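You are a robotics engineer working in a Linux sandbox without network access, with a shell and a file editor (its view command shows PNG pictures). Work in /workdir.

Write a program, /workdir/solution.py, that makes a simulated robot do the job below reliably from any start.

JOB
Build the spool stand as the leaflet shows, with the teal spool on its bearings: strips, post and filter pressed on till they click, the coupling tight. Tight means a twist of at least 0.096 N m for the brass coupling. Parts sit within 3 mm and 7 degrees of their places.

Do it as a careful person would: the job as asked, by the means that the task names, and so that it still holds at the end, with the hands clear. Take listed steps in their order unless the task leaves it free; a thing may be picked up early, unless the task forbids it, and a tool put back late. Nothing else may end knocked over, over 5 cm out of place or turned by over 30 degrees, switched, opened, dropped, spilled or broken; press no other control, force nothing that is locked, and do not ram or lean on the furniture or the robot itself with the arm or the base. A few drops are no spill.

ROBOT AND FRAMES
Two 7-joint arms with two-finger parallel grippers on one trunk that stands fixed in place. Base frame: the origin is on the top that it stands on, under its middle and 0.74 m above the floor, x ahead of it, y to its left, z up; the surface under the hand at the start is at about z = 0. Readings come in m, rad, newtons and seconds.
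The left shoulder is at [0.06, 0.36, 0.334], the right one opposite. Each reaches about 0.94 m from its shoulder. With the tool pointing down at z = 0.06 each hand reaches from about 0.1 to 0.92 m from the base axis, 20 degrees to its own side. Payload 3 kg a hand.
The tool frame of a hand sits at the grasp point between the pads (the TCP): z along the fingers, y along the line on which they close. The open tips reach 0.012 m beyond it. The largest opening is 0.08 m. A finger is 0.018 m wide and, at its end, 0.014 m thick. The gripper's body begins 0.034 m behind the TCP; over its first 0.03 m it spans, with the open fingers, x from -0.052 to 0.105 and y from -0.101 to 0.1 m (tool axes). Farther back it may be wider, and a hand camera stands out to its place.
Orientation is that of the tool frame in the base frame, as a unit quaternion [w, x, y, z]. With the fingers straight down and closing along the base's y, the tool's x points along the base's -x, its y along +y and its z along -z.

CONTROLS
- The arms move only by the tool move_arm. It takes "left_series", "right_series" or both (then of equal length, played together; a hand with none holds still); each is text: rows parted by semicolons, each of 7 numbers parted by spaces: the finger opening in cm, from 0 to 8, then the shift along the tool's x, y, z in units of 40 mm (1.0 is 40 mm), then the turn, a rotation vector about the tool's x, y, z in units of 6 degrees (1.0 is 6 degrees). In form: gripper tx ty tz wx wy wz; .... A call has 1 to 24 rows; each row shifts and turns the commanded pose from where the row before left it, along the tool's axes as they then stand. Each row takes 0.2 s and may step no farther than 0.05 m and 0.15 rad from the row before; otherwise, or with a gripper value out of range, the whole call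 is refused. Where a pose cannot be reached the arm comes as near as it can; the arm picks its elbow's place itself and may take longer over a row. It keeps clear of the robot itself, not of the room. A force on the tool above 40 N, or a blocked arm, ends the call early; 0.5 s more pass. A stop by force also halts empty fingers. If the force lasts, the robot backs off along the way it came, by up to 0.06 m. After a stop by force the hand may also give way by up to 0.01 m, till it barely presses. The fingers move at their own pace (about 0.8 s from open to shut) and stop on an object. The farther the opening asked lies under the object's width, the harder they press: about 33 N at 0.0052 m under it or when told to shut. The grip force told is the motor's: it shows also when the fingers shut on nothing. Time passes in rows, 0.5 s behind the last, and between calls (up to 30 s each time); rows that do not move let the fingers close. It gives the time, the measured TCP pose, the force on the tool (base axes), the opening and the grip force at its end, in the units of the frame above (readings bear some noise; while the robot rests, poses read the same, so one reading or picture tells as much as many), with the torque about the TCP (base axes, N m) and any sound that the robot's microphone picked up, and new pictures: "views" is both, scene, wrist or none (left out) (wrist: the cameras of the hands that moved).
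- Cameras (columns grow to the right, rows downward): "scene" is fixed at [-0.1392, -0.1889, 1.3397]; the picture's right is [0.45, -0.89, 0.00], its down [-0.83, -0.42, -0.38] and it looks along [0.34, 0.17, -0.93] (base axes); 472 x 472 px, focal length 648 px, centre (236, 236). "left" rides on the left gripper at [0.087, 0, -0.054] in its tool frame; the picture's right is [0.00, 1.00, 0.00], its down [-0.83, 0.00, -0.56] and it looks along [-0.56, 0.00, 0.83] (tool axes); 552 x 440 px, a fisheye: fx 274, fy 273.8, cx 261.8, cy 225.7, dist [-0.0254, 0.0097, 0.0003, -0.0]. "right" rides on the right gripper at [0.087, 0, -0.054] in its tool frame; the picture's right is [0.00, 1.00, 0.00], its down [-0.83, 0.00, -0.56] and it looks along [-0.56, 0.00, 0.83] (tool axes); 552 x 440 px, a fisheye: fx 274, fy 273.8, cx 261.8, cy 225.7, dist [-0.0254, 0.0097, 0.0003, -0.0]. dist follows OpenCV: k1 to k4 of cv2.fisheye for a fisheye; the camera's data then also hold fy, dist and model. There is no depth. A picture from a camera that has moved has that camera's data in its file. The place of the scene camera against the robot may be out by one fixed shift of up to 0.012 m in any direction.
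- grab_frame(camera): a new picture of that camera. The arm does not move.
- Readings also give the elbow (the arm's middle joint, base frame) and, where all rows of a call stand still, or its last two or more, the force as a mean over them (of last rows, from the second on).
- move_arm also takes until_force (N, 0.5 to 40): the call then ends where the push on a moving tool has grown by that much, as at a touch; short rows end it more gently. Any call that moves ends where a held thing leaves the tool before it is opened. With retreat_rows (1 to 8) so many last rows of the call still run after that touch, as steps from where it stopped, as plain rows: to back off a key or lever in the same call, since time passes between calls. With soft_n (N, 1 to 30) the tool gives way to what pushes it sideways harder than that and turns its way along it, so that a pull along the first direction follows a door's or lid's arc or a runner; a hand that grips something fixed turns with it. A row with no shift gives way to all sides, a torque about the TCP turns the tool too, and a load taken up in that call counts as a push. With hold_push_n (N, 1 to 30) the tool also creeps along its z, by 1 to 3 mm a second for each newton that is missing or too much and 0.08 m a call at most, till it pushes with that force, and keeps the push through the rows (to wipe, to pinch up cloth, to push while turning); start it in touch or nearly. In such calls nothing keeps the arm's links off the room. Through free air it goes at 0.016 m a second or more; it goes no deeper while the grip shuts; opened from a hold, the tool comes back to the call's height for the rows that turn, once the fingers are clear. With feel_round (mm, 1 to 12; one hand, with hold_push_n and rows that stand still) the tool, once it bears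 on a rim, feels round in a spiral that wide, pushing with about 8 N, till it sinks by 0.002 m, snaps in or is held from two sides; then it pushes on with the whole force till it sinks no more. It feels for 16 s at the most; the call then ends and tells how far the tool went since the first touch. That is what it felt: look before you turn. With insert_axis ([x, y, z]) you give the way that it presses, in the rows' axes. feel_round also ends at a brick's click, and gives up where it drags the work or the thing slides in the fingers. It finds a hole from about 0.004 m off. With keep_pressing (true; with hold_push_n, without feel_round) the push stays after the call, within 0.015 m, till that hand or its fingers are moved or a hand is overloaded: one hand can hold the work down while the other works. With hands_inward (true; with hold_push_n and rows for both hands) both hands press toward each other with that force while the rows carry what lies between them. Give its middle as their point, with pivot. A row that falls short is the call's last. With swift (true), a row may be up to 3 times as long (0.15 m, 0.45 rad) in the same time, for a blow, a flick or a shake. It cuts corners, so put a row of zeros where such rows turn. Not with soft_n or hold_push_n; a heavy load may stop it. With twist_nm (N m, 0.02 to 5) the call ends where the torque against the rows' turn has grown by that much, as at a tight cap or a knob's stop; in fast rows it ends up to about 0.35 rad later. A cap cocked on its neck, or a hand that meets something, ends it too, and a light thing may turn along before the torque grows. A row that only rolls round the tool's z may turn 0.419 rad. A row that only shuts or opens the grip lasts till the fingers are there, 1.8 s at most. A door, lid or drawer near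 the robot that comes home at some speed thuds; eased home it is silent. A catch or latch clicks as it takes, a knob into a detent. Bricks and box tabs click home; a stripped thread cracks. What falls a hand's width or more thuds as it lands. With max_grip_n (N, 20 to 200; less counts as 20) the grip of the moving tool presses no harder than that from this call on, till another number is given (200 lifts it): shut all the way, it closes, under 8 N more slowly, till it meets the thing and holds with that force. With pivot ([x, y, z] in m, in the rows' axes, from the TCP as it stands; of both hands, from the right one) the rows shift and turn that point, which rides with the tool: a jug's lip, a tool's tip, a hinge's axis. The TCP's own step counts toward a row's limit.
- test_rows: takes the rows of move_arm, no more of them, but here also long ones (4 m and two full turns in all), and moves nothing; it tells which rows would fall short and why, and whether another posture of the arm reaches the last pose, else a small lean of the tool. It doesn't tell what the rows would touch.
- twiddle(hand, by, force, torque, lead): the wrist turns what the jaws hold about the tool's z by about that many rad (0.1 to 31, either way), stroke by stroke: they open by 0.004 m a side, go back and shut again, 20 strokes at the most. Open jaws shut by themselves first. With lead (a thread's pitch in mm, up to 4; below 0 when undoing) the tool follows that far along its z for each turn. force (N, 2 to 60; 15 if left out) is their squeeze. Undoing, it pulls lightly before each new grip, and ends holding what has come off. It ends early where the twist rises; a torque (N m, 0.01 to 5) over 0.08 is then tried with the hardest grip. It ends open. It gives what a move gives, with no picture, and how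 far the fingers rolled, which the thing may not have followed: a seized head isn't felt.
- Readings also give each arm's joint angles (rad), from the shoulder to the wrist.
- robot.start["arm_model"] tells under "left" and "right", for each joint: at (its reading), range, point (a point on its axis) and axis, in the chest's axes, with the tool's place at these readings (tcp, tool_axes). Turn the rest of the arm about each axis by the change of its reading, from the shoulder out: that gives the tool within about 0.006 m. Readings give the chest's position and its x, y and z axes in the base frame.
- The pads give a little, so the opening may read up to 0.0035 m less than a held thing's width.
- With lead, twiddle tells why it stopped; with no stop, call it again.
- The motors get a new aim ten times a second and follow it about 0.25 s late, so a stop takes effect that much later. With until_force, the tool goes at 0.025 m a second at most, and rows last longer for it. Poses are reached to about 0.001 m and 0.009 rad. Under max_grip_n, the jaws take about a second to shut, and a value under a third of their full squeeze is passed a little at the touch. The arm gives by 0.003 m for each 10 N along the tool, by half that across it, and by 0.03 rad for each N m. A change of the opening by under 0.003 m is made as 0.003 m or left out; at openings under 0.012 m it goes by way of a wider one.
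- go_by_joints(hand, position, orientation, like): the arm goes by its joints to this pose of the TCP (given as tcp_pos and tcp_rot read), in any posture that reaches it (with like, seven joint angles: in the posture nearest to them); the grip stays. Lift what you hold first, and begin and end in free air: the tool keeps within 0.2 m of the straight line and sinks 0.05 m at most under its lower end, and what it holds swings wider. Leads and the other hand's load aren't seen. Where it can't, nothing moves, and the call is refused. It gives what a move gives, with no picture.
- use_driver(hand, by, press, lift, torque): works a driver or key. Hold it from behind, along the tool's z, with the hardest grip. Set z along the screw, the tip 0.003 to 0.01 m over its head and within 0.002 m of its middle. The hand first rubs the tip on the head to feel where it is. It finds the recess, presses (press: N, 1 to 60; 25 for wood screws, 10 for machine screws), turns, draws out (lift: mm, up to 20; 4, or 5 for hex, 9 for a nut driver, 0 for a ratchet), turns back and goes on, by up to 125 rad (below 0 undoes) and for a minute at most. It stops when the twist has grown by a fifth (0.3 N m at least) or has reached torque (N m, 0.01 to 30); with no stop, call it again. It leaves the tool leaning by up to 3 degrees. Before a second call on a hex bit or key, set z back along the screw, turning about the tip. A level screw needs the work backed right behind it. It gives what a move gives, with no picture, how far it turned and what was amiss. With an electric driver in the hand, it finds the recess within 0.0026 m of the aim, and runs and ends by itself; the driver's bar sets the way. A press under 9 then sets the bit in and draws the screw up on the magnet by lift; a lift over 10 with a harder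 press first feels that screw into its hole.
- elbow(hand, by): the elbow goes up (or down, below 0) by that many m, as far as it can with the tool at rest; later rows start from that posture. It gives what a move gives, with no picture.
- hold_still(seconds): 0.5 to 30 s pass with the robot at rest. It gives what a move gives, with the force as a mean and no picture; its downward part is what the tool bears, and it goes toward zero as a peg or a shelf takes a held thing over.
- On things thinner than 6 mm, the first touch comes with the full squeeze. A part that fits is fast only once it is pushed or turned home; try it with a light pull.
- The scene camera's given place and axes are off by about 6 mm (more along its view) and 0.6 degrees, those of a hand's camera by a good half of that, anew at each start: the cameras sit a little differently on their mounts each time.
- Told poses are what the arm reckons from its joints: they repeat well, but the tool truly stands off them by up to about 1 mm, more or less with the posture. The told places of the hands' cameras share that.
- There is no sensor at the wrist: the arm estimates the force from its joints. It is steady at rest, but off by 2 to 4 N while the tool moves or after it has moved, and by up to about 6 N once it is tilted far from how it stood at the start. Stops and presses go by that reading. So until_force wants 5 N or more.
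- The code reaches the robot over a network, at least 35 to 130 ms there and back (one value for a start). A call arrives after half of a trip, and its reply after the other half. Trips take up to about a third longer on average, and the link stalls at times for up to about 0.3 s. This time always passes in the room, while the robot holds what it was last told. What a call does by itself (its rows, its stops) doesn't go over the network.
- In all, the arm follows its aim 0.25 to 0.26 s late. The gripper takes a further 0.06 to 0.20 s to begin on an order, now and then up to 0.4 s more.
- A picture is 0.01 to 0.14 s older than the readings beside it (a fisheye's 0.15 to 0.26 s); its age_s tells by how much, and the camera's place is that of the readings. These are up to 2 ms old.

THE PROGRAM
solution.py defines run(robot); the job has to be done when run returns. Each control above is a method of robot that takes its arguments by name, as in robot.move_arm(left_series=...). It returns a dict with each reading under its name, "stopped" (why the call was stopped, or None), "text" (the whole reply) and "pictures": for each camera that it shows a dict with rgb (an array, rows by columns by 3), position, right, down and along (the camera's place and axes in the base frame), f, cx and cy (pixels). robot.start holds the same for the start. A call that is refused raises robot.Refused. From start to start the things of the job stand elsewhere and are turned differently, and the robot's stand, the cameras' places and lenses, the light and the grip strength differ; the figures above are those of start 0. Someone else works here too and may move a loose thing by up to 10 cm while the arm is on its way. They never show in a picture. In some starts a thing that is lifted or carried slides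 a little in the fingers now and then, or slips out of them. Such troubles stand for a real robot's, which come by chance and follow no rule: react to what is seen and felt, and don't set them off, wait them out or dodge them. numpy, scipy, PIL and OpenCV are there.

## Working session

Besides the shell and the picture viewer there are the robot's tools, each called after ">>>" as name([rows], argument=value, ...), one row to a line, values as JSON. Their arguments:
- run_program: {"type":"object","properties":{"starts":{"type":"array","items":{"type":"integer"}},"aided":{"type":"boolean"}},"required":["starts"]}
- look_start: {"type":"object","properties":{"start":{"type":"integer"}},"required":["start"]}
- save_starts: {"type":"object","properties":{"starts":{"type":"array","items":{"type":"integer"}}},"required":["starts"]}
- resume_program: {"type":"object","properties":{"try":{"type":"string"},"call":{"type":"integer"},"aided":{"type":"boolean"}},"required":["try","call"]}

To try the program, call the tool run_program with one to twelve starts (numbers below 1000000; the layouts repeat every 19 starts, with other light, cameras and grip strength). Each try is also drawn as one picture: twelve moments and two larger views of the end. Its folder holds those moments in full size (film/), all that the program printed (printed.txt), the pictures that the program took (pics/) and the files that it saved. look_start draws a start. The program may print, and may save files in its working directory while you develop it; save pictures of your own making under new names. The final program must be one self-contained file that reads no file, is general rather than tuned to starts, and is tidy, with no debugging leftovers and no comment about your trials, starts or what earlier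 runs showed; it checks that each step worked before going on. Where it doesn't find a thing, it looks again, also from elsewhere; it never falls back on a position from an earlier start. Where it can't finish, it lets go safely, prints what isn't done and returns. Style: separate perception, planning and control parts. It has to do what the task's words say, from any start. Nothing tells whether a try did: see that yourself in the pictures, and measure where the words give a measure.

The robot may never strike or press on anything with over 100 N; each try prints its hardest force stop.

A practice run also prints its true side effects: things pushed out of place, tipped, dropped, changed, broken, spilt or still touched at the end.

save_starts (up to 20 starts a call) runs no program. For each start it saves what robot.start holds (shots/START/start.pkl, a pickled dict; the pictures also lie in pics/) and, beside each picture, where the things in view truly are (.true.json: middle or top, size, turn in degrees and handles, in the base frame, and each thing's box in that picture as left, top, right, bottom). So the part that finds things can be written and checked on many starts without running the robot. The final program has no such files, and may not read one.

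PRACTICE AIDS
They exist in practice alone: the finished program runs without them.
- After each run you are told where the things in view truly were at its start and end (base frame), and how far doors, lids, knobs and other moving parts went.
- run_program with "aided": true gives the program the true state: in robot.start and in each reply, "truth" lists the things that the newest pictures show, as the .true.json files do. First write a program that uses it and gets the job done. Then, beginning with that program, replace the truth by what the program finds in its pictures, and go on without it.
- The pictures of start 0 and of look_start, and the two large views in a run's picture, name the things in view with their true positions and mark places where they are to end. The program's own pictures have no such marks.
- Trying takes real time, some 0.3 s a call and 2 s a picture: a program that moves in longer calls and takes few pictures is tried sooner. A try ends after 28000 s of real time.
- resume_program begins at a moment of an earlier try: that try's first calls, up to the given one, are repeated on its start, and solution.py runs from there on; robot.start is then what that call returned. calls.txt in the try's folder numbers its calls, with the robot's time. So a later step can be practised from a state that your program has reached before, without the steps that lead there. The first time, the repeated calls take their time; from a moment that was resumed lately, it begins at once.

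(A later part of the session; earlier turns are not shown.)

```bash
cd /workdir && python3 -c "
import json,pickle
for i in range(19):
    s=pickle.load(open(f'shots/{i}/start.pkl','rb'))
    p=s['pictures']
    print(i,p['scene']['f'],[ (p[c]['f'],p[c]['cx'],p[c]['cy'],p[c]['rgb'].shape, list(map(float,p[c]['dist']))) for c in ('left','right')], s['arm_model']['left']['point'][0])
names=set()
for i in range(19):
  for c in ('scene','left','right'):
    for t in json.load(open(f'shots/{i}/pics/000_{c}.true.json'))['things']:
        names.add((t['name'],tuple(t['size']),tuple(t.keys())))
for n in sorted(names): print(n)
"
```

```text
0 648.4 [(274.0, 261.8, 225.7, (440, 552, 3), [-0.0254, 0.0097, 0.0003, -0.0]), (274.0, 261.8, 225.7, (440, 552, 3), [-0.0254, 0.0097, 0.0003, -0.0])] [0.06, 0.36, 0.0]
1 648.4 [(274.0, 261.8, 225.7, (440, 552, 3), [-0.0254, 0.0097, 0.0003, -0.0]), (274.0, 261.8, 225.7, (440, 552, 3), [-0.0254, 0.0097, 0.0003, -0.0])] [0.06, 0.36, 0.0]
2 219.6 [(274.0, 261.8, 225.7, (440, 552, 3), [-0.0254, 0.0097, 0.0003, -0.0]), (274.0, 261.8, 225.7, (440, 552, 3), [-0.0254, 0.0097, 0.0003, -0.0])] [0.06, 0.36, 0.0]
3 514.0 [(274.0, 261.8, 225.7, (440, 552, 3), [-0.0254, 0.0097, 0.0003, -0.0]), (274.0, 261.8, 225.7, (440, 552, 3), [-0.0254, 0.0097, 0.0003, -0.0])] [0.06, 0.36, 0.0]
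4 524.5 [(274.0, 261.8, 225.7, (440, 552, 3), [-0.0254, 0.0097, 0.0003, -0.0]), (274.0, 261.8, 225.7, (440, 552, 3), [-0.0254, 0.0097, 0.0003, -0.0])] [0.06, 0.36, 0.0]
5 550.8 [(274.0, 261.8, 225.7, (440, 552, 3), [-0.0254, 0.0097, 0.0003, -0.0]), (274.0, 261.8, 225.7, (440, 552, 3), [-0.0254, 0.0097, 0.0003, -0.0])] [0.06, 0.36, 0.0]
6 504.5 [(274.0, 261.8, 225.7, (440, 552, 3), [-0.0254, 0.0097, 0.0003, -0.0]), (274.0, 261.8, 225.7, (440, 552, 3), [-0.0254, 0.0097, 0.0003, -0.0])] [0.06, 0.36, 0.0]
7 465.0 [(274.0, 261.8, 225.7, (440, 552, 3), [-0.0254, 0.0097, 0.0003, -0.0]), (274.0, 261.8, 225.7, (440, 552, 3), [-0.0254, 0.0097, 0.0003, -0.0])] [0.06, 0.36, 0.0]
8 527.6 [(274.0, 261.8, 225.7, (440, 552, 3), [-0.0254, 0.0097, 0.0003, -0.0]), (274.0, 261.8, 225.7, (440, 552, 3), [-0.0254, 0.0097, 0.0003, -0.0])] [0.06, 0.36, 0.0]
9 498.6 [(274.0, 261.8, 225.7, (440, 552, 3), [-0.0254, 0.0097, 0.0003, -0.0]), (274.0, 261.8, 225.7, (440, 552, 3), [-0.0254, 0.0097, 0.0003, -0.0])] [0.06, 0.36, 0.0]
10 522.0 [(274.0, 261.8, 225.7, (440, 552, 3), [-0.0254, 0.0097, 0.0003, -0.0]), (274.0, 261.8, 225.7, (440, 552, 3), [-0.0254, 0.0097, 0.0003, -0.0])] [0.06, 0.36, 0.0]
11 546.9 [(274.0, 261.8, 225.7, (440, 552, 3), [-0.0254, 0.0097, 0.0003, -0.0]), (274.0, 261.8, 225.7, (440, 552, 3), [-0.0254, 0.0097, 0.0003, -0.0])] [0.06, 0.36, 0.0]
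12 515.4 [(274.0, 261.8, 225.7, (440, 552, 3), [-0.0254, 0.0097, 0.0003, -0.0]), (274.0, 261.8, 225.7, (440, 552, 3), [-0.0254, 0.0097, 0.0003, -0.0])] [0.06, 0.36, 0.0]
13 534.1 [(274.0, 261.8, 225.7, (440, 552, 3), [-0.0254, 0.0097, 0.0003, -0.0]), (274.0, 261.8, 225.7, (440, 552, 3), [-0.0254, 0.0097, 0.0003, -0.0])] [0.06, 0.36, 0.0]
14 570.1 [(274.0, 261.8, 225.7, (440, 552, 3), [-0.0254, 0.0097, 0.0003, -0.0]), (274.0, 261.8, 225.7, (440, 552, 3), [-0.0254, 0.0097, 0.0003, -0.0])] [0.06, 0.36, 0.0]
15 376.7 [(274.0, 261.8, 225.7, (440, 552, 3), [-0.0254, 0.0097, 0.0003, -0.0]), (274.0, 261.8, 225.7, (440, 552, 3), [-0.0254, 0.0097, 0.0003, -0.0])] [0.06, 0.36, 0.0]
16 648.4 [(274.0, 261.8, 225.7, (440, 552, 3), [-0.0254, 0.0097, 0.0003, -0.0]), (274.0, 261.8, 225.7, (440, 552, 3), [-0.0254, 0.0097, 0.0003, -0.0])] [0.06, 0.36, 0.0]
17 546.1 [(274.0, 261.8, 225.7, (440, 552, 3), [-0.0254, 0.0097, 0.0003, -0.0]), (274.0, 261.8, 225.7, (440, 552, 3), [-0.0254, 0.0097, 0.0003, -0.0])] [0.06, 0.36, 0.0]
18 577.2 [(274.0, 261.8, 225.7, (440, 552, 3), [-0.0254, 0.0097, 0.0003, -0.0]), (274.0, 261.8, 225.7, (440, 552, 3), [-0.0254, 0.0097, 0.0003, -0.0])] [0.06, 0.36, 0.0]
('ball bearing', (0.022, 0.022, 0.007), ('name', 'centre', 'size', 'yaw', 'tilt', 'foot_top_z'))
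('ball bearing', (0.022, 0.022, 0.007), ('name', 'centre', 'size', 'yaw', 'tilt', 'foot_top_z', 'box'))
('blue guide post', (0.026, 0.02, 0.077), ('name', 'centre', 'size', 'yaw', 'tilt', 'foot_top_z'))
('blue guide post', (0.026, 0.02, 0.077), ('name', 'centre', 'size', 'yaw', 'tilt', 'foot_top_z', 'box'))
('blue radio module', (0.023, 0.025, 0.014), ('name', 'centre', 'size', 'yaw', 'tilt', 'foot_top_z'))
('blue radio module', (0.023, 0.025, 0.014), ('name', 'centre', 'size', 'yaw', 'tilt', 'foot_top_z', 'box'))
('blue side frame', (0.118, 0.049, 0.024), ('name', 'centre', 'size', 'yaw', 'tilt', 'foot_top_z'))
('blue side frame', (0.118, 0.049, 0.024), ('name', 'centre', 'size', 'yaw', 'tilt', 'foot_top_z', 'box'))
('brass coupling', (0.018, 0.021, 0.023), ('name', 'centre', 'size', 'yaw', 'tilt', 'foot_top_z'))
('brass coupling', (0.018, 0.021, 0.023), ('name', 'centre', 'size', 'yaw', 'tilt', 'foot_top_z', 'box'))
('green motor driver', (0.015, 0.02, 0.022), ('name', 'centre', 'size', 'yaw', 'tilt', 'foot_top_z'))
('green motor driver', (0.015, 0.02, 0.022), ('name', 'centre', 'size', 'yaw', 'tilt', 'foot_top_z', 'box'))
('grey bearing holder', (0.032, 0.16, 0.016), ('name', 'centre', 'size', 'yaw', 'tilt', 'foot_top_z'))
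('grey bearing holder', (0.032, 0.16, 0.016), ('name', 'centre', 'size', 'yaw', 'tilt', 'foot_top_z', 'box'))
('grey spool chock', (0.072, 0.104, 0.022), ('name', 'centre', 'size', 'yaw', 'tilt', 'foot_top_z'))
('grey spool chock', (0.072, 0.104, 0.022), ('name', 'centre', 'size', 'yaw', 'tilt', 'foot_top_z', 'box'))
('leaflet', (0.42, 0.193, 0.265), ('name', 'centre', 'size', 'yaw', 'tilt', 'foot_top_z', 'box'))
('pink dust filter', (0.022, 0.022, 0.028), ('name', 'centre', 'size', 'yaw', 'tilt', 'foot_top_z'))
('pink dust filter', (0.022, 0.022, 0.028), ('name', 'centre', 'size', 'yaw', 'tilt', 'foot_top_z', 'box'))
('teal filament spool', (0.16, 0.16, 0.056), ('name', 'centre', 'size', 'yaw', 'tilt', 'foot_top_z'))
('teal filament spool', (0.16, 0.16, 0.056), ('name', 'centre', 'size', 'yaw', 'tilt', 'foot_top_z', 'box'))
('white stand base', (0.1, 0.192, 0.014), ('name', 'centre', 'size', 'yaw', 'tilt', 'foot_top_z'))
('white stand base', (0.1, 0.192, 0.014), ('name', 'centre', 'size', 'yaw', 'tilt', 'foot_top_z', 'box'))
('yellow cover strip', (0.118, 0.028, 0.009), ('name', 'centre', 'size', 'yaw', 'tilt', 'foot_top_z', 'box'))
```

View /workdir/runs/002_start3/pics/000_scene.png

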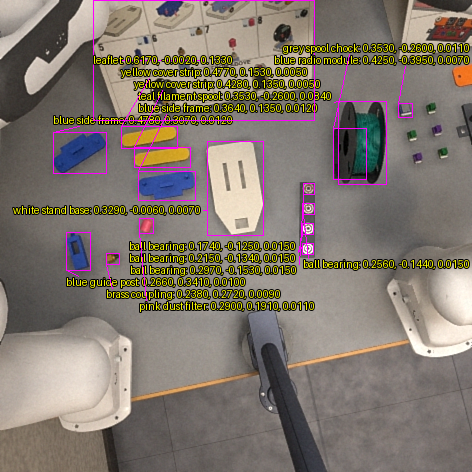

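View /workdir/runs/002_start3/pics/000_left.png

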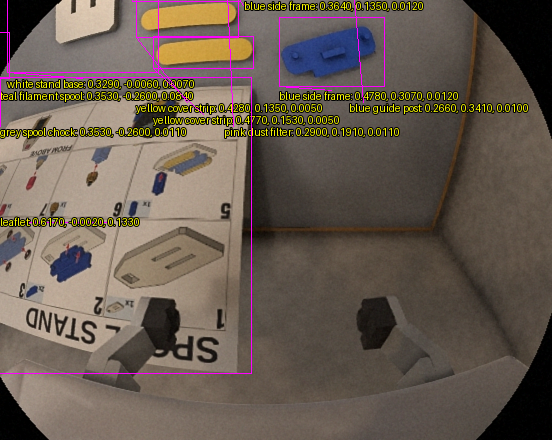

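```bash
mkdir -p /workdir/dev && cd /workdir && cat > dev/lib0.py <<'EOF'
import numpy as np, pickle, os, sys, time
from scipy.spatial.transform import Rotation as Rot
def q2R(q): return Rot.from_quat([q[1],q[2],q[3],q[0]]).as_matrix()
def R2q(R):
    q=Rot.from_matrix(R).as_quat(); return [float(q[3]),float(q[0]),float(q[1]),float(q[2])]
def Rz(a): return Rot.from_rotvec([0,0,a]).as_matrix()
def Ry(a): return Rot.from_rotvec([0,a,0]).as_matrix()
def Rx(a): return Rot.from_rotvec([a,0,0]).as_matrix()
DOWN=np.diag([-1.,1,-1])
rad=np.radians
class B:
    def __init__(s,robot):
        s.r=robot; s.last=robot.start; s.grip={'left':8.,'right':8.}; s.shots=[]
    def pose(s,h): return np.array(s.last[h+'_tcp_pos']),q2R(s.last[h+'_tcp_rot'])
    def go(s,h,p,R=None,grip=None,step=0.045,astep=0.14,**kw):
        p0,R0=s.pose(h)
        if R is None: R=R0
        if grip is not None: s.grip[h]=grip*100
        p=np.array(p,float)
        rv=Rot.from_matrix(R0.T@R).as_rotvec()
        n=max(1,int(np.ceil(max(np.linalg.norm(p-p0)/step,np.linalg.norm(rv)/astep))))
        rows=[]; Rc=R0
        for i in range(n):
            d=Rc.T@(p-p0)/n
            rows.append(' '.join('%.5f'%v for v in [s.grip[h],*(d/0.04),*(rv/n/rad(6))]))
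            Rc=Rc@Rot.from_rotvec(rv/n).as_matrix()
        for k in range(0,n,24):
            s.last=s.r.move_arm(**{h+'_series':'; '.join(rows[k:k+24])},**kw)
            if s.last['stopped']: print('stopped',s.last['stopped']); break
        p1,R1=s.pose(h)
        print(h,'err',np.round((p1-p)*1000,1),np.round(np.degrees(Rot.from_matrix(R1.T@R).as_rotvec()),2),s.last[h+'_wrist_force'],s.last[h+'_joint angles'])
        return s.last
    def snap(s,h,tag=''):
        r=s.r.grab_frame(camera=h)
        pic=dict(r['pictures'][h]); pic['tag']=tag; pic['cam']=h
        pic['truth']=r.get('truth')
        if h!='scene': pic['tcp']=s.pose(h)
        s.shots.append(pic)
        return pic
    def save(s,name='shots.pkl'): pickle.dump(s.shots,open(name,'wb'))
def look_R(along,right):
    al=np.array(along,float); al/=np.linalg.norm(al)
    ri=np.array(right,float); ri-=al*(ri@al); ri/=np.linalg.norm(ri)
    dn=np.cross(al,ri)
    C=np.array([[0,1,0],[-0.8262,0,-0.5634],[-0.5634,0,0.8262]]).T
    return np.stack([ri,dn,al],1)@np.linalg.inv(C)
CAM=np.array([0.087,0,-0.054])
EOF
cat dev/lib0.py > solution.py; cat >> solution.py <<'EOF'
def run(robot):
    print(os.getcwd(), os.listdir('.'))
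    print([a for a in dir(robot) if not a.startswith('_')])
    b=B(robot)
    b.go('right',[0.45,-0.42,0.35],DOWN)
    print(b.last['text']); print(b.last.keys())
    b.go('left',[0.40,0.30,0.33],DOWN)
    n=np.array([-0.83,0,0.56]); up=np.array([0.56,0,0.83])
    c=np.array([0.61,0.0,0.133])
    R=Rot.from_matrix(look_R(-n,[0,1,0])).as_matrix()
    for v in (0.075,0.0):
      for y in ((0.15,0.05,-0.05,-0.15) if v>0 else (-0.15,-0.05,0.05,0.15)):
        cam=c+n*0.15+up*v+np.array([0,y,0])
        b.go('left',cam-R@CAM,R)
        b.snap('left','leaf')
    for y in (0.1,-0.1):
        R=Rot.from_matrix(look_R([0.6,0,-0.8],[0,1,0])).as_matrix()
        cam=np.array([0.44,y,0.17])
        b.go('left',cam-R@CAM,R)
        b.snap('left','leaf')
    b.save()
EOF
```

```text
(no output)
```

>>> run_program(starts=[3], aided=true)

```text
start 3: the program ran to its end; ended at 20 s after 22 calls; force stops 0; side effects: none; picture: runs/003_start3/film.png
truly, at the start (base frame, m): white stand base middle [0.329, -0.006, 0.007], turned 87.0 degrees; blue side frame middle [0.478, 0.307, 0.012], turned 112.0 degrees; blue side frame middle [0.364, 0.135, 0.012], turned -92.0 degrees; ball bearing middle [0.174, -0.125, 0.015], turned -103.0 degrees; ball bearing middle [0.215, -0.134, 0.015], turned -103.0 degrees; ball bearing middle [0.256, -0.144, 0.015], turned -103.0 degrees; ball bearing middle [0.297, -0.153, 0.015], turned -103.0 degrees; teal filament spool middle [0.353, -0.26, 0.084], turned -12.0 degrees; yellow cover strip middle [0.428, 0.135, 0.005], turned -93.0 degrees; yellow cover strip middle [0.477, 0.153, 0.005], turned -91.0 degrees; blue guide post middle [0.266, 0.341, 0.01], turned 96.0 degrees; brass coupling middle [0.238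, 0.272, 0.009], turned -83.0 degrees; pink dust filter middle [0.29, 0.191, 0.011], turned -32.0 degrees; leaflet middle [0.617, -0.002, 0.133], turned -91.0 degrees; blue radio module middle [0.425, -0.395, 0.007], turned -90.0 degrees; grey spool chock middle [0.353, -0.26, 0.011], turned -102.0 degrees
truly, at the end (base frame, m): white stand base middle [0.329, -0.006, 0.007], turned 87.0 degrees; blue side frame middle [0.478, 0.307, 0.012], turned 112.0 degrees; blue side frame middle [0.364, 0.135, 0.012], turned -92.0 degrees; ball bearing middle [0.174, -0.125, 0.015], turned -103.0 degrees; ball bearing middle [0.215, -0.134, 0.015], turned -103.0 degrees; ball bearing middle [0.256, -0.144, 0.015], turned -103.0 degrees; ball bearing middle [0.297, -0.153, 0.015], turned -103.0 degrees; teal filament spool middle [0.353, -0.26, 0.084], turned -12.0 degrees; yellow cover strip middle [0.428, 0.135, 0.005], turned -93.0 degrees; yellow cover strip middle [0.477, 0.153, 0.005], turned -91.0 degrees; blue guide post middle [0.266, 0.341, 0.01], turned 96.0 degrees; brass coupling middle [0.238, 0.272, 0.009], turned -83.0 degrees; pink dust filter middle [0.29, 0.191, 0.011], turned -32.0 degrees; leaflet middle [0.617, -0.002, 0.133], turned -91.0 degrees; grey spool chock middle [0.353, -0.26, 0.011], turned -102.0 degrees; grey bearing holder middle [0.236, -0.139, 0.008], turned -103.0 degrees
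-0.112]
clock: 1.9
left_tcp_pos: [0.5875, 0.2255, 0.2873]
left_tcp_rot: [0.0, 0.001, 1.0, 0.0]
left_wrist_force: [0.7, 0.6, 1.5]
left_ft_torque: [-0.12, 0.02, 0.11]
left_gripper_width: 0.08
left_grasp_force: 0.0
left_joint angles: [0.171, 0.038, 0.08, 2.143, -0.003, 0.96, 0.251]
left_elbow: [0.1522, 0.338, 0.6468]
right_tcp_pos: [0.4497, -0.42, 0.3498]
right_tcp_rot: [0.001, 0.0, 1.0, 0.001]
right_wrist_force: [0.6, 0.0, -0.4]
right_ft_torque: [-0.12, 0.12, 0.06]
right_gripper_width: 0.08
right_grasp_force: 0.1
right_joint angles: [-0.047, -0.489, -0.096, 2.513, -0.047, 1.115, -0.112]
right_elbow: [-0.0163, -0.364, 0.6521]
right joints allow a turn about the tool's z of: [3.142, -4.363]
chest position: [-0.0001, -0.0, 0.334]
chest axes: [[1.0, -0.0002, 0.0], [0.0002, 1.0, 0.0], [0.0, 0.0, 1.0]]
dict_keys(['stopped', 'text', 'clock', 'left_tcp_pos', 'left_tcp_rot', 'left_wrist_force', 'left_ft_torque', 'left_gripper_width', 'left_grasp_force', 'left_joint angles', 'left_elbow', 'right_tcp_pos', 'right_tcp_rot', 'right_wrist_force', 'right_ft_torque', 'right_gripper_width', 'right_grasp_force', 'right_joint angles', 'right_elbow', "right joints allow a turn about the tool's z of", 'chest position', 'chest axes', 'truth', 'pictures'])
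left err [-0.6  0.8 -0.6] [-0.23  0.34  0.  ] [1.5, 1.5, 2.5] [0.143, -0.648, 0.026, 2.686, 0.021, 1.096, 0.155]
left err [-0.   0.4 -0.7] [ 0.02 -0.39  0.11] [-0.4, -2.6, -0.4] [0.15, 0.133, 0.211, 2.213, -0.346, 0.471, 0.639]
left err [-0.1  0.  -1.2] [ 0.09 -0.03 -0.13] [-2.0, 0.6, -0.3] [0.29, 0.253, 0.237, 2.037, -0.457, 0.572, 0.859]
left err [-0.2 -0.3  0.1] [ 0.32 -0.14 -0.18] [-0.5, -0.8, 0.5] [0.435, 0.415, 0.25, 1.785, -0.513, 0.714, 0.998]
left err [-0.2 -0.2  1.3] [-0.23  0.09  0.04] [-2.4, -0.2, 0.9] [0.581, 0.62, 0.25, 1.456, -0.538, 0.864, 1.075]
left err [ 0.7  0.3 -1.7] [-0.34  0.09  0.06] [-0.3, -0.8, 0.4] [0.623, 0.607, 0.215, 1.637, -0.606, 0.716, 1.21]
left err [-0.8 -1.3  1.7] [ 0.09  0.2  -0.13] [-0.9, -1.3, -0.6] [0.504, 0.412, 0.192, 1.948, -0.609, 0.565, 1.15]
left err [0.2 0.3 0.1] [ 0.09 -0.03 -0.13] [-1.1, -0.7, 1.6] [0.372, 0.267, 0.161, 2.187, -0.583, 0.422, 1.023]
left err [-0.5 -0.7  0.3] [0.04 0.2  0.23] [-0.6, 1.5, -1.3] [0.236, 0.154, 0.122, 2.368, -0.525, 0.298, 0.836]
left err [ 0.3  1.7 -0.8] [-0.23 -0.06  0.01] [-0.2, -0.4, 2.9] [0.218, 0.316, 0.272, 2.299, -0.209, 0.506, 0.658]
left err [-0.1 -0.2 -0.7] [ 0.35 -0.4   0.22] [0.2, 1.1, 0.3] [0.503, 0.613, 0.302, 1.803, -0.3, 0.745, 0.976]
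```

```bash
cd /workdir && ls -R runs/003_start3; head -20 runs/003_start3/printed.txt; cat runs/003_start3/calls.txt | cut -c1-200 | head -30
```

```text
runs/003_start3:
calls.txt
film
film.png
pics
printed.txt
shots.pkl
solution.py

runs/003_start3/film:
00_0s.png
01_0s.png
02_6s.png
03_6s.png
04_6s.png
05_12s.png
06_12s.png
07_18s.png
08_18s.png
09_18s.png
10_20s.png
11_20s.png

runs/003_start3/pics:
000_left.json
000_left.png
000_right.json
000_right.png
000_scene.json
000_scene.png
005_left.json
005_left.png
007_left.json
007_left.png
009_left.json
009_left.png
011_left.json
011_left.png
014_left.json
014_left.png
016_left.json
016_left.png
018_left.json
018_left.png
020_left.json
020_left.png
023_left.json
023_left.png
025_left.json
025_left.png
/workdir/runs/003_start3 ['.link', 'solution.py', 'printed.txt', 'pics']
['Refused', 'start']
right err [-0.3  0.  -0.2] [0.11 0.11 0.  ] [0.6, 0.0, -0.4] [-0.047, -0.489, -0.096, 2.513, -0.047, 1.115, -0.112]
clock: 1.9
left_tcp_pos: [0.5875, 0.2255, 0.2873]
left_tcp_rot: [0.0, 0.001, 1.0, 0.0]
left_wrist_force: [0.7, 0.6, 1.5]
left_ft_torque: [-0.12, 0.02, 0.11]
left_gripper_width: 0.08
left_grasp_force: 0.0
left_joint angles: [0.171, 0.038, 0.08, 2.143, -0.003, 0.96, 0.251]
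left_elbow: [0.1522, 0.338, 0.6468]
right_tcp_pos: [0.4497, -0.42, 0.3498]
right_tcp_rot: [0.001, 0.0, 1.0, 0.001]
right_wrist_force: [0.6, 0.0, -0.4]
right_ft_torque: [-0.12, 0.12, 0.06]
right_gripper_width: 0.08
right_grasp_force: 0.1
right_joint angles: [-0.047, -0.489, -0.096, 2.513, -0.047, 1.115, -0.112]
right_elbow: [-0.0163, -0.364, 0.6521]
1 1.9 s move_arm
2 3.5 s move_arm
3 6.2 s move_arm
4 6.2 s grab_frame
5 7.5 s move_arm
6 7.5 s grab_frame
7 8.7 s move_arm
8 8.7 s grab_frame
9 10.1 s move_arm
10 10.1 s grab_frame
11 11.8 s move_arm
12 11.9 s grab_frame
13 13.8 s move_arm
14 13.8 s grab_frame
15 15.1 s move_arm
16 15.2 s grab_frame
17 16.3 s move_arm
18 16.4 s grab_frame
19 18.3 s move_arm
20 18.3 s grab_frame
21 20.0 s move_arm
22 20.0 s grab_frame
```

```bash
cd /workdir && cat > dev/vis.py <<'EOF'
import numpy as np, cv2, pickle, json
def project(pic,P):
    P=np.asarray(P,float)-np.asarray(pic['position'])
    x=P@np.asarray(pic['right']); y=P@np.asarray(pic['down']); z=P@np.asarray(pic['along'])
    if 'dist' in pic:
        r=np.hypot(x,y)+1e-12; t=np.arctan2(r,z); k=pic['dist']; t2=t*t
        td=t*(1+t2*(k[0]+t2*(k[1]+t2*(k[2]+t2*k[3]))))
        return np.stack([pic['cx']+pic['f']*td*x/r,pic['cy']+pic['fy']*td*y/r],-1)
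    return np.stack([pic['cx']+pic['f']*x/z,pic['cy']+pic['f']*y/z],-1)
def ortho(pic,origin,ex,ey,w,h,res):
    u=(np.arange(int(w/res))+.5)*res-w/2; v=(np.arange(int(h/res))+.5)*res-h/2
    P=np.asarray(origin)+u[None,:,None]*np.asarray(ex)+v[:,None,None]*np.asarray(ey)
    m=project(pic,P).astype(np.float32)
    return cv2.remap(pic['rgb'],m[...,0],m[...,1],cv2.INTER_CUBIC)
def pin(pic,target,fov_w,size=600,up=None):
    d=np.asarray(target)-pic['position']; L=np.linalg.norm(d); d=d/L
    ex=np.asarray(pic['right']) if up is None else np.cross(d,up)
    ex=ex-d*(ex@d); ex/=np.linalg.norm(ex); ey=np.cross(d,ex)
    return ortho(pic,target,ex,ey,fov_w,fov_w,fov_w/size*0.99999)
def wr(name,im): cv2.imwrite('/workdir/tmp/'+name,np.ascontiguousarray(im[...,::-1]))
def grid(ims,n):
    h=max(i.shape[0] for i in ims); w=max(i.shape[1] for i in ims)
    ims=[np.pad(i,((0,h-i.shape[0]),(0,w-i.shape[1]),(0,0))) for i in ims]
    while len(ims)%n: ims.append(ims[0]*0)
    return np.vstack([np.hstack(ims[r:r+n]) for r in range(0,len(ims),n)])
def gain(im,p=99):
    im=im.astype(np.float32); return np.clip(im*240/np.percentile(im,p),0,255).astype(np.uint8)
EOF
python3 -c "
import sys; sys.path.insert(0,'dev')
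from vis import *
S=pickle.load(open('runs/003_start3/shots.pkl','rb'))
ims=[gain(cv2.resize(s['rgb'][::-1,::-1][120:440,100:480],None,fx=2.5,fy=2.5,interpolation=cv2.INTER_CUBIC)) for s in S]
wr('a.png',grid(ims[:4],2)); wr('b.png',grid(ims[4:8][::-1],2)); wr('c.png',grid(ims[8:],2))
"
```

```text
(no output)
```

View /workdir/tmp/a.png

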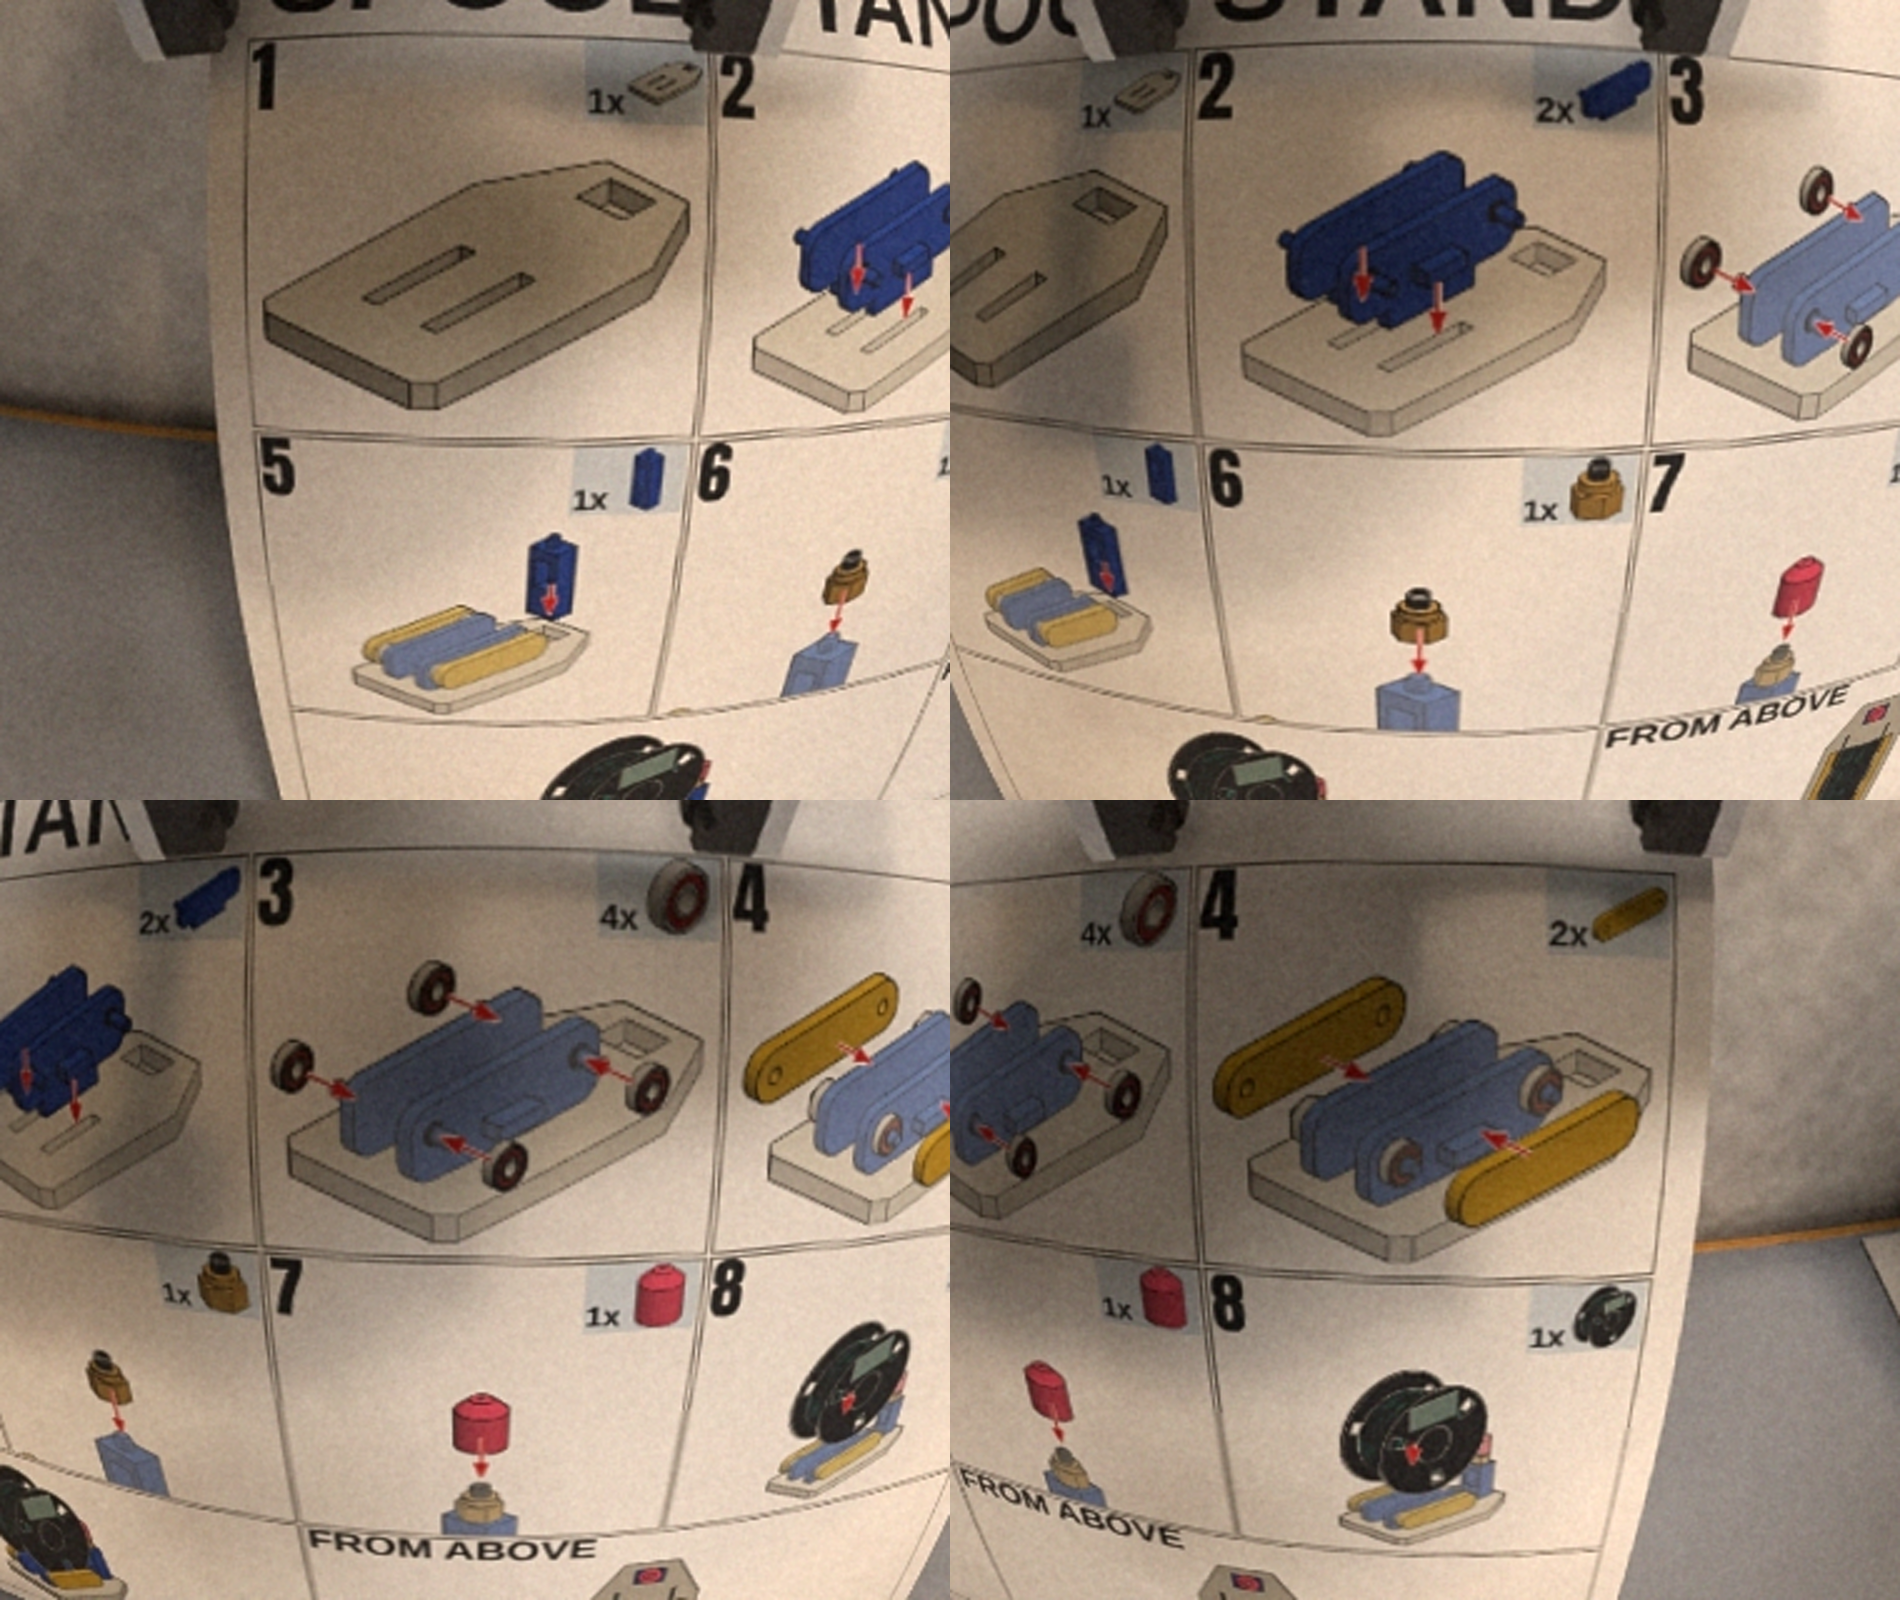

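View /workdir/tmp/b.png

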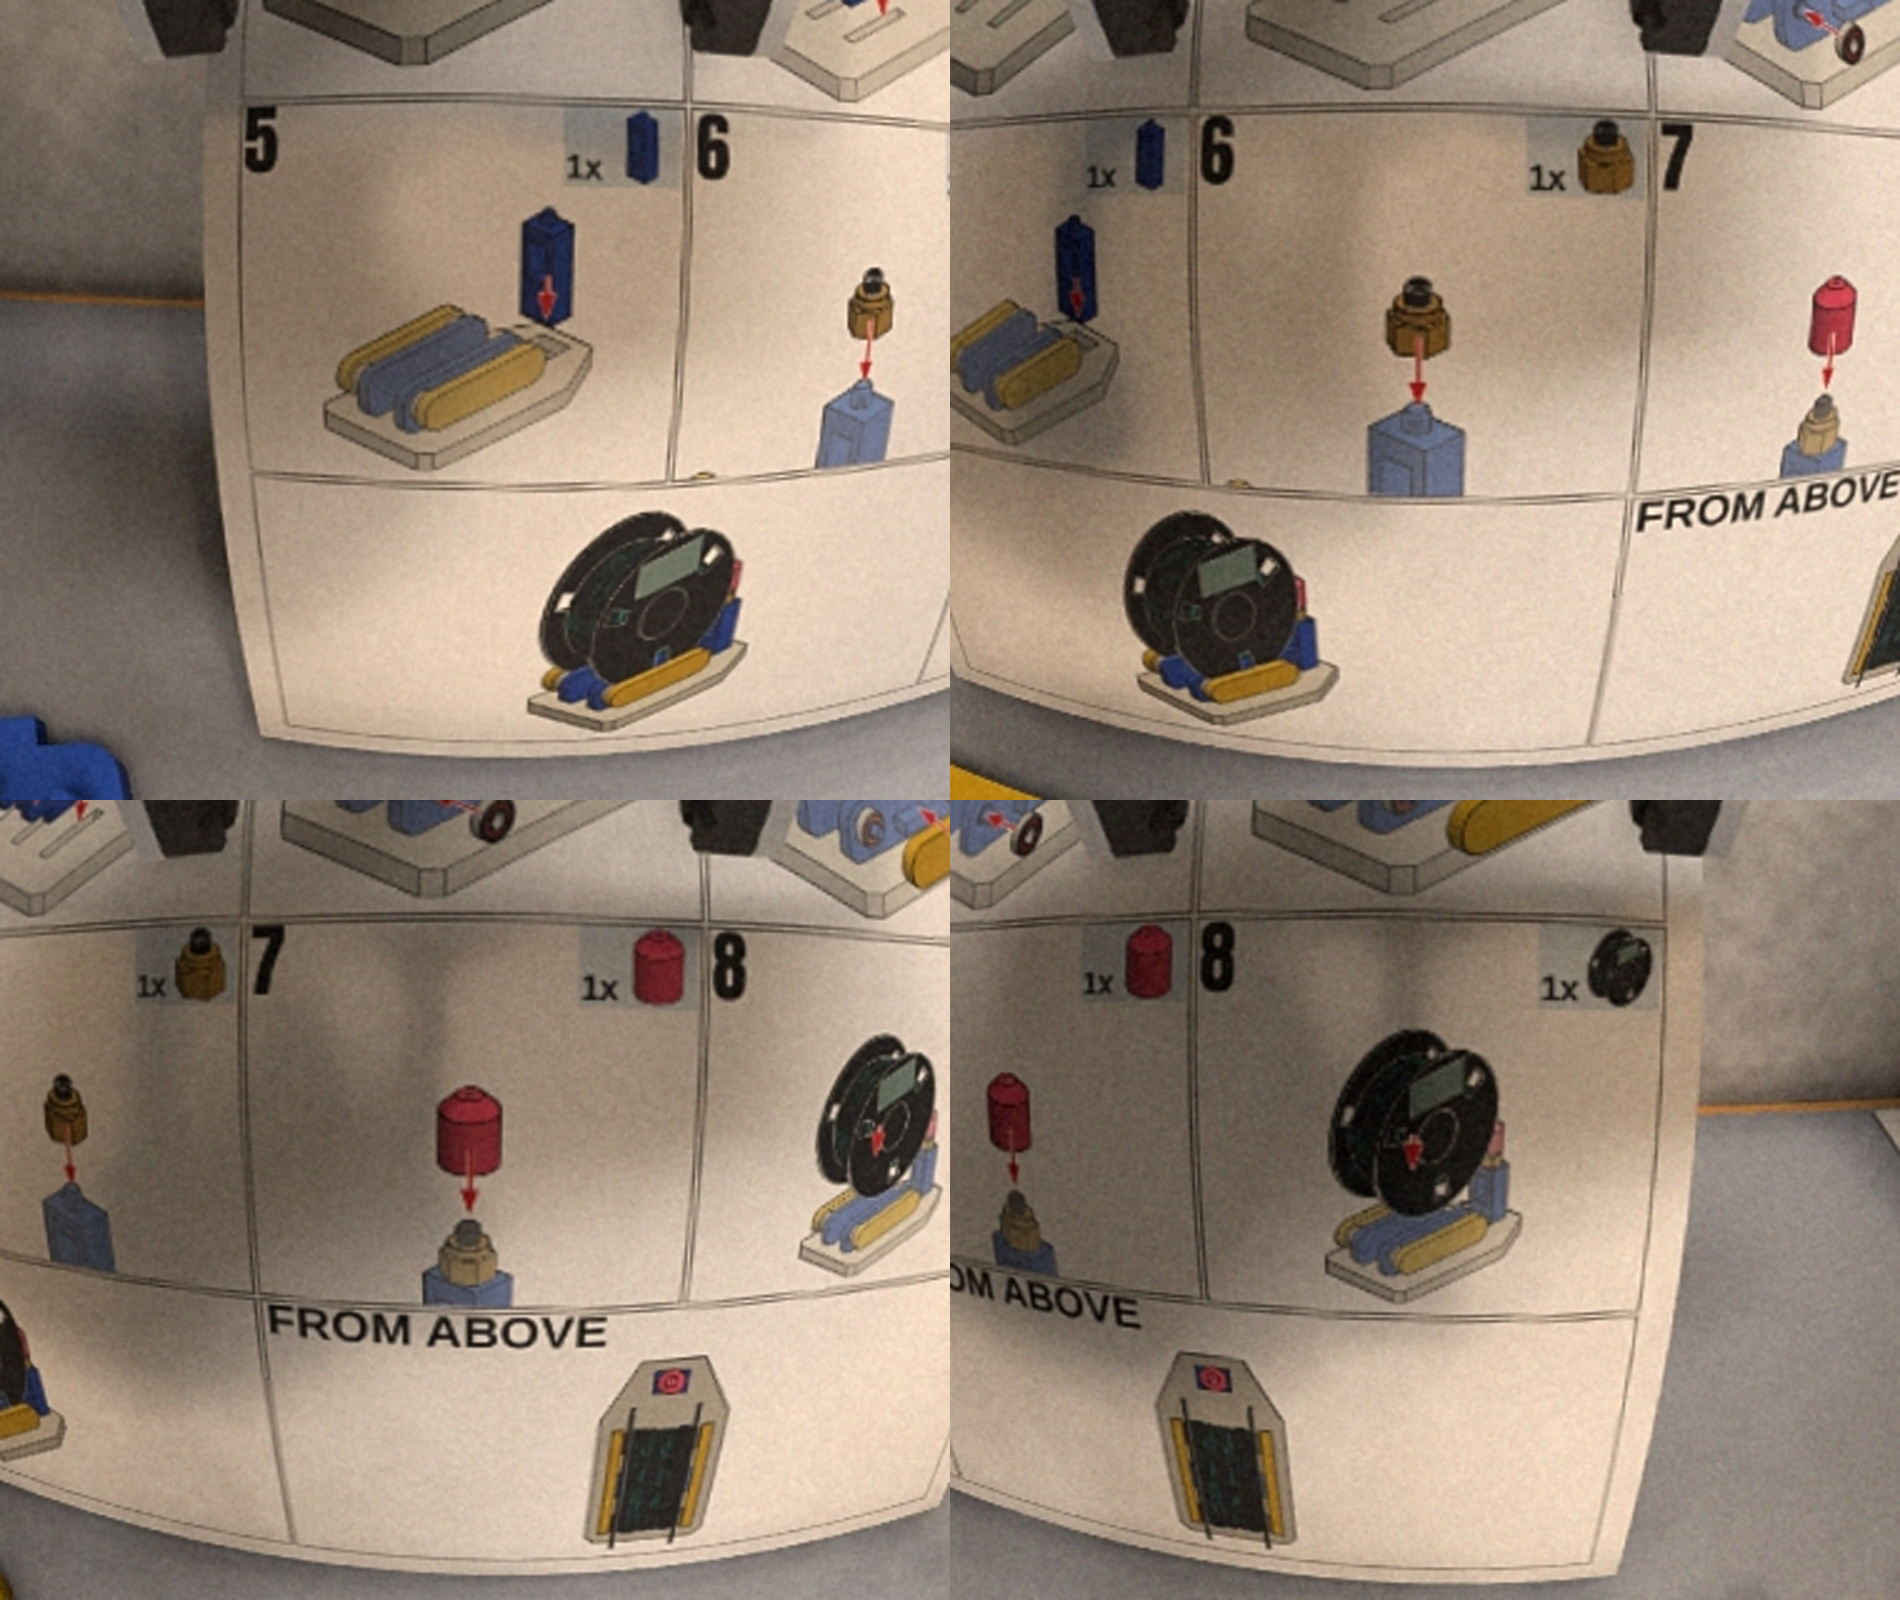

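View /workdir/tmp/c.png

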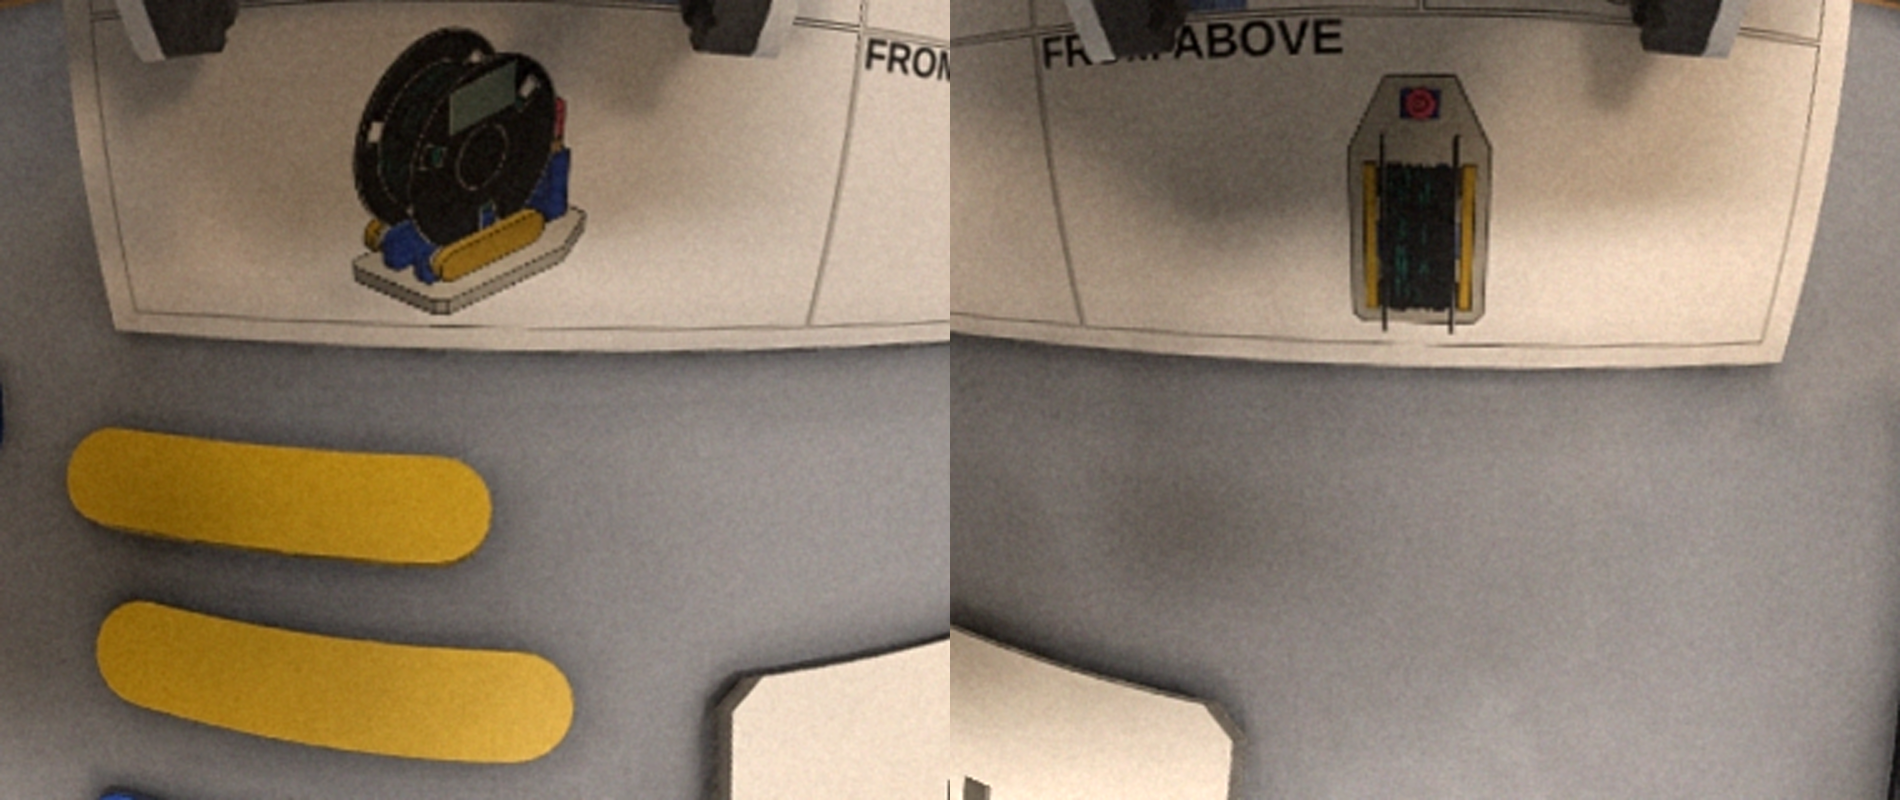

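```bash
cd /workdir && cat dev/lib0.py > solution.py; cat >> solution.py <<'EOF'
def run(robot):
    b=B(robot)
    b.go('right',[0.35,-0.45,0.35],DOWN)
    b.go('left',[0.40,0.30,0.30],DOWN)
    def view(h,tgt,dist,pitch,yaw,tag):
        al=Rz(rad(yaw))@np.array([np.sin(rad(pitch)),0,-np.cos(rad(pitch))])
        R=Rot.from_matrix(look_R(al,Rz(rad(yaw))@np.array([0,1,0]))).as_matrix()
        cam=np.array(tgt)-al*dist
        p=cam-R@CAM
        print(tag,np.round(p,3))
        b.go(h,p,R)
        b.snap(h,tag)
    view('left',[0.364,0.135,0.01],0.13,0,0,'frame')
    view('left',[0.364,0.135,0.01],0.14,35,0,'frame')
    view('left',[0.364,0.135,0.01],0.14,35,-70,'frame')
    view('left',[0.29,0.191,0.01],0.11,0,-60,'filter')
    view('left',[0.29,0.191,0.01],0.13,35,-120,'filter')
    view('left',[0.238,0.272,0.01],0.13,35,-170,'coup')
    view('left',[0.238,0.272,0.01],0.11,0,-90,'coup')
    view('left',[0.238,0.272,0.01],0.13,30,7,'coup')
    view('left',[0.266,0.341,0.01],0.13,30,7,'post')
    view('left',[0.29,0.191,0.01],0.13,35,60,'filter')
    view('left',[0.266,0.341,0.01],0.12,0,-80,'post')
    view('left',[0.329,0.0,0.014],0.17,0,-90,'base')
    view('left',[0.36,-0.01,0.014],0.12,0,-90,'base')
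    view('left',[0.26,0.0,0.014],0.12,0,-90,'base')
    view('left',[0.3,0.0,0.014],0.17,30,-90,'base')
    b.go('left',[0.40,0.30,0.30],DOWN)
    b.go('right',[0.3,-0.14,0.35],DOWN)
    view('right',[0.236,-0.139,0.018],0.25,0,0,'holder')
    view('right',[0.19,-0.129,0.018],0.12,0,-13,'holder')
    b.go('right',[0.3,-0.14,0.35],DOWN)
    view('right',[0.353,-0.26,0.16],0.2,0,-12,'spool')
    view('right',[0.353,-0.26,0.1],0.3,30,-60,'spool')
    b.save()
EOF
```

```text
(no output)
```

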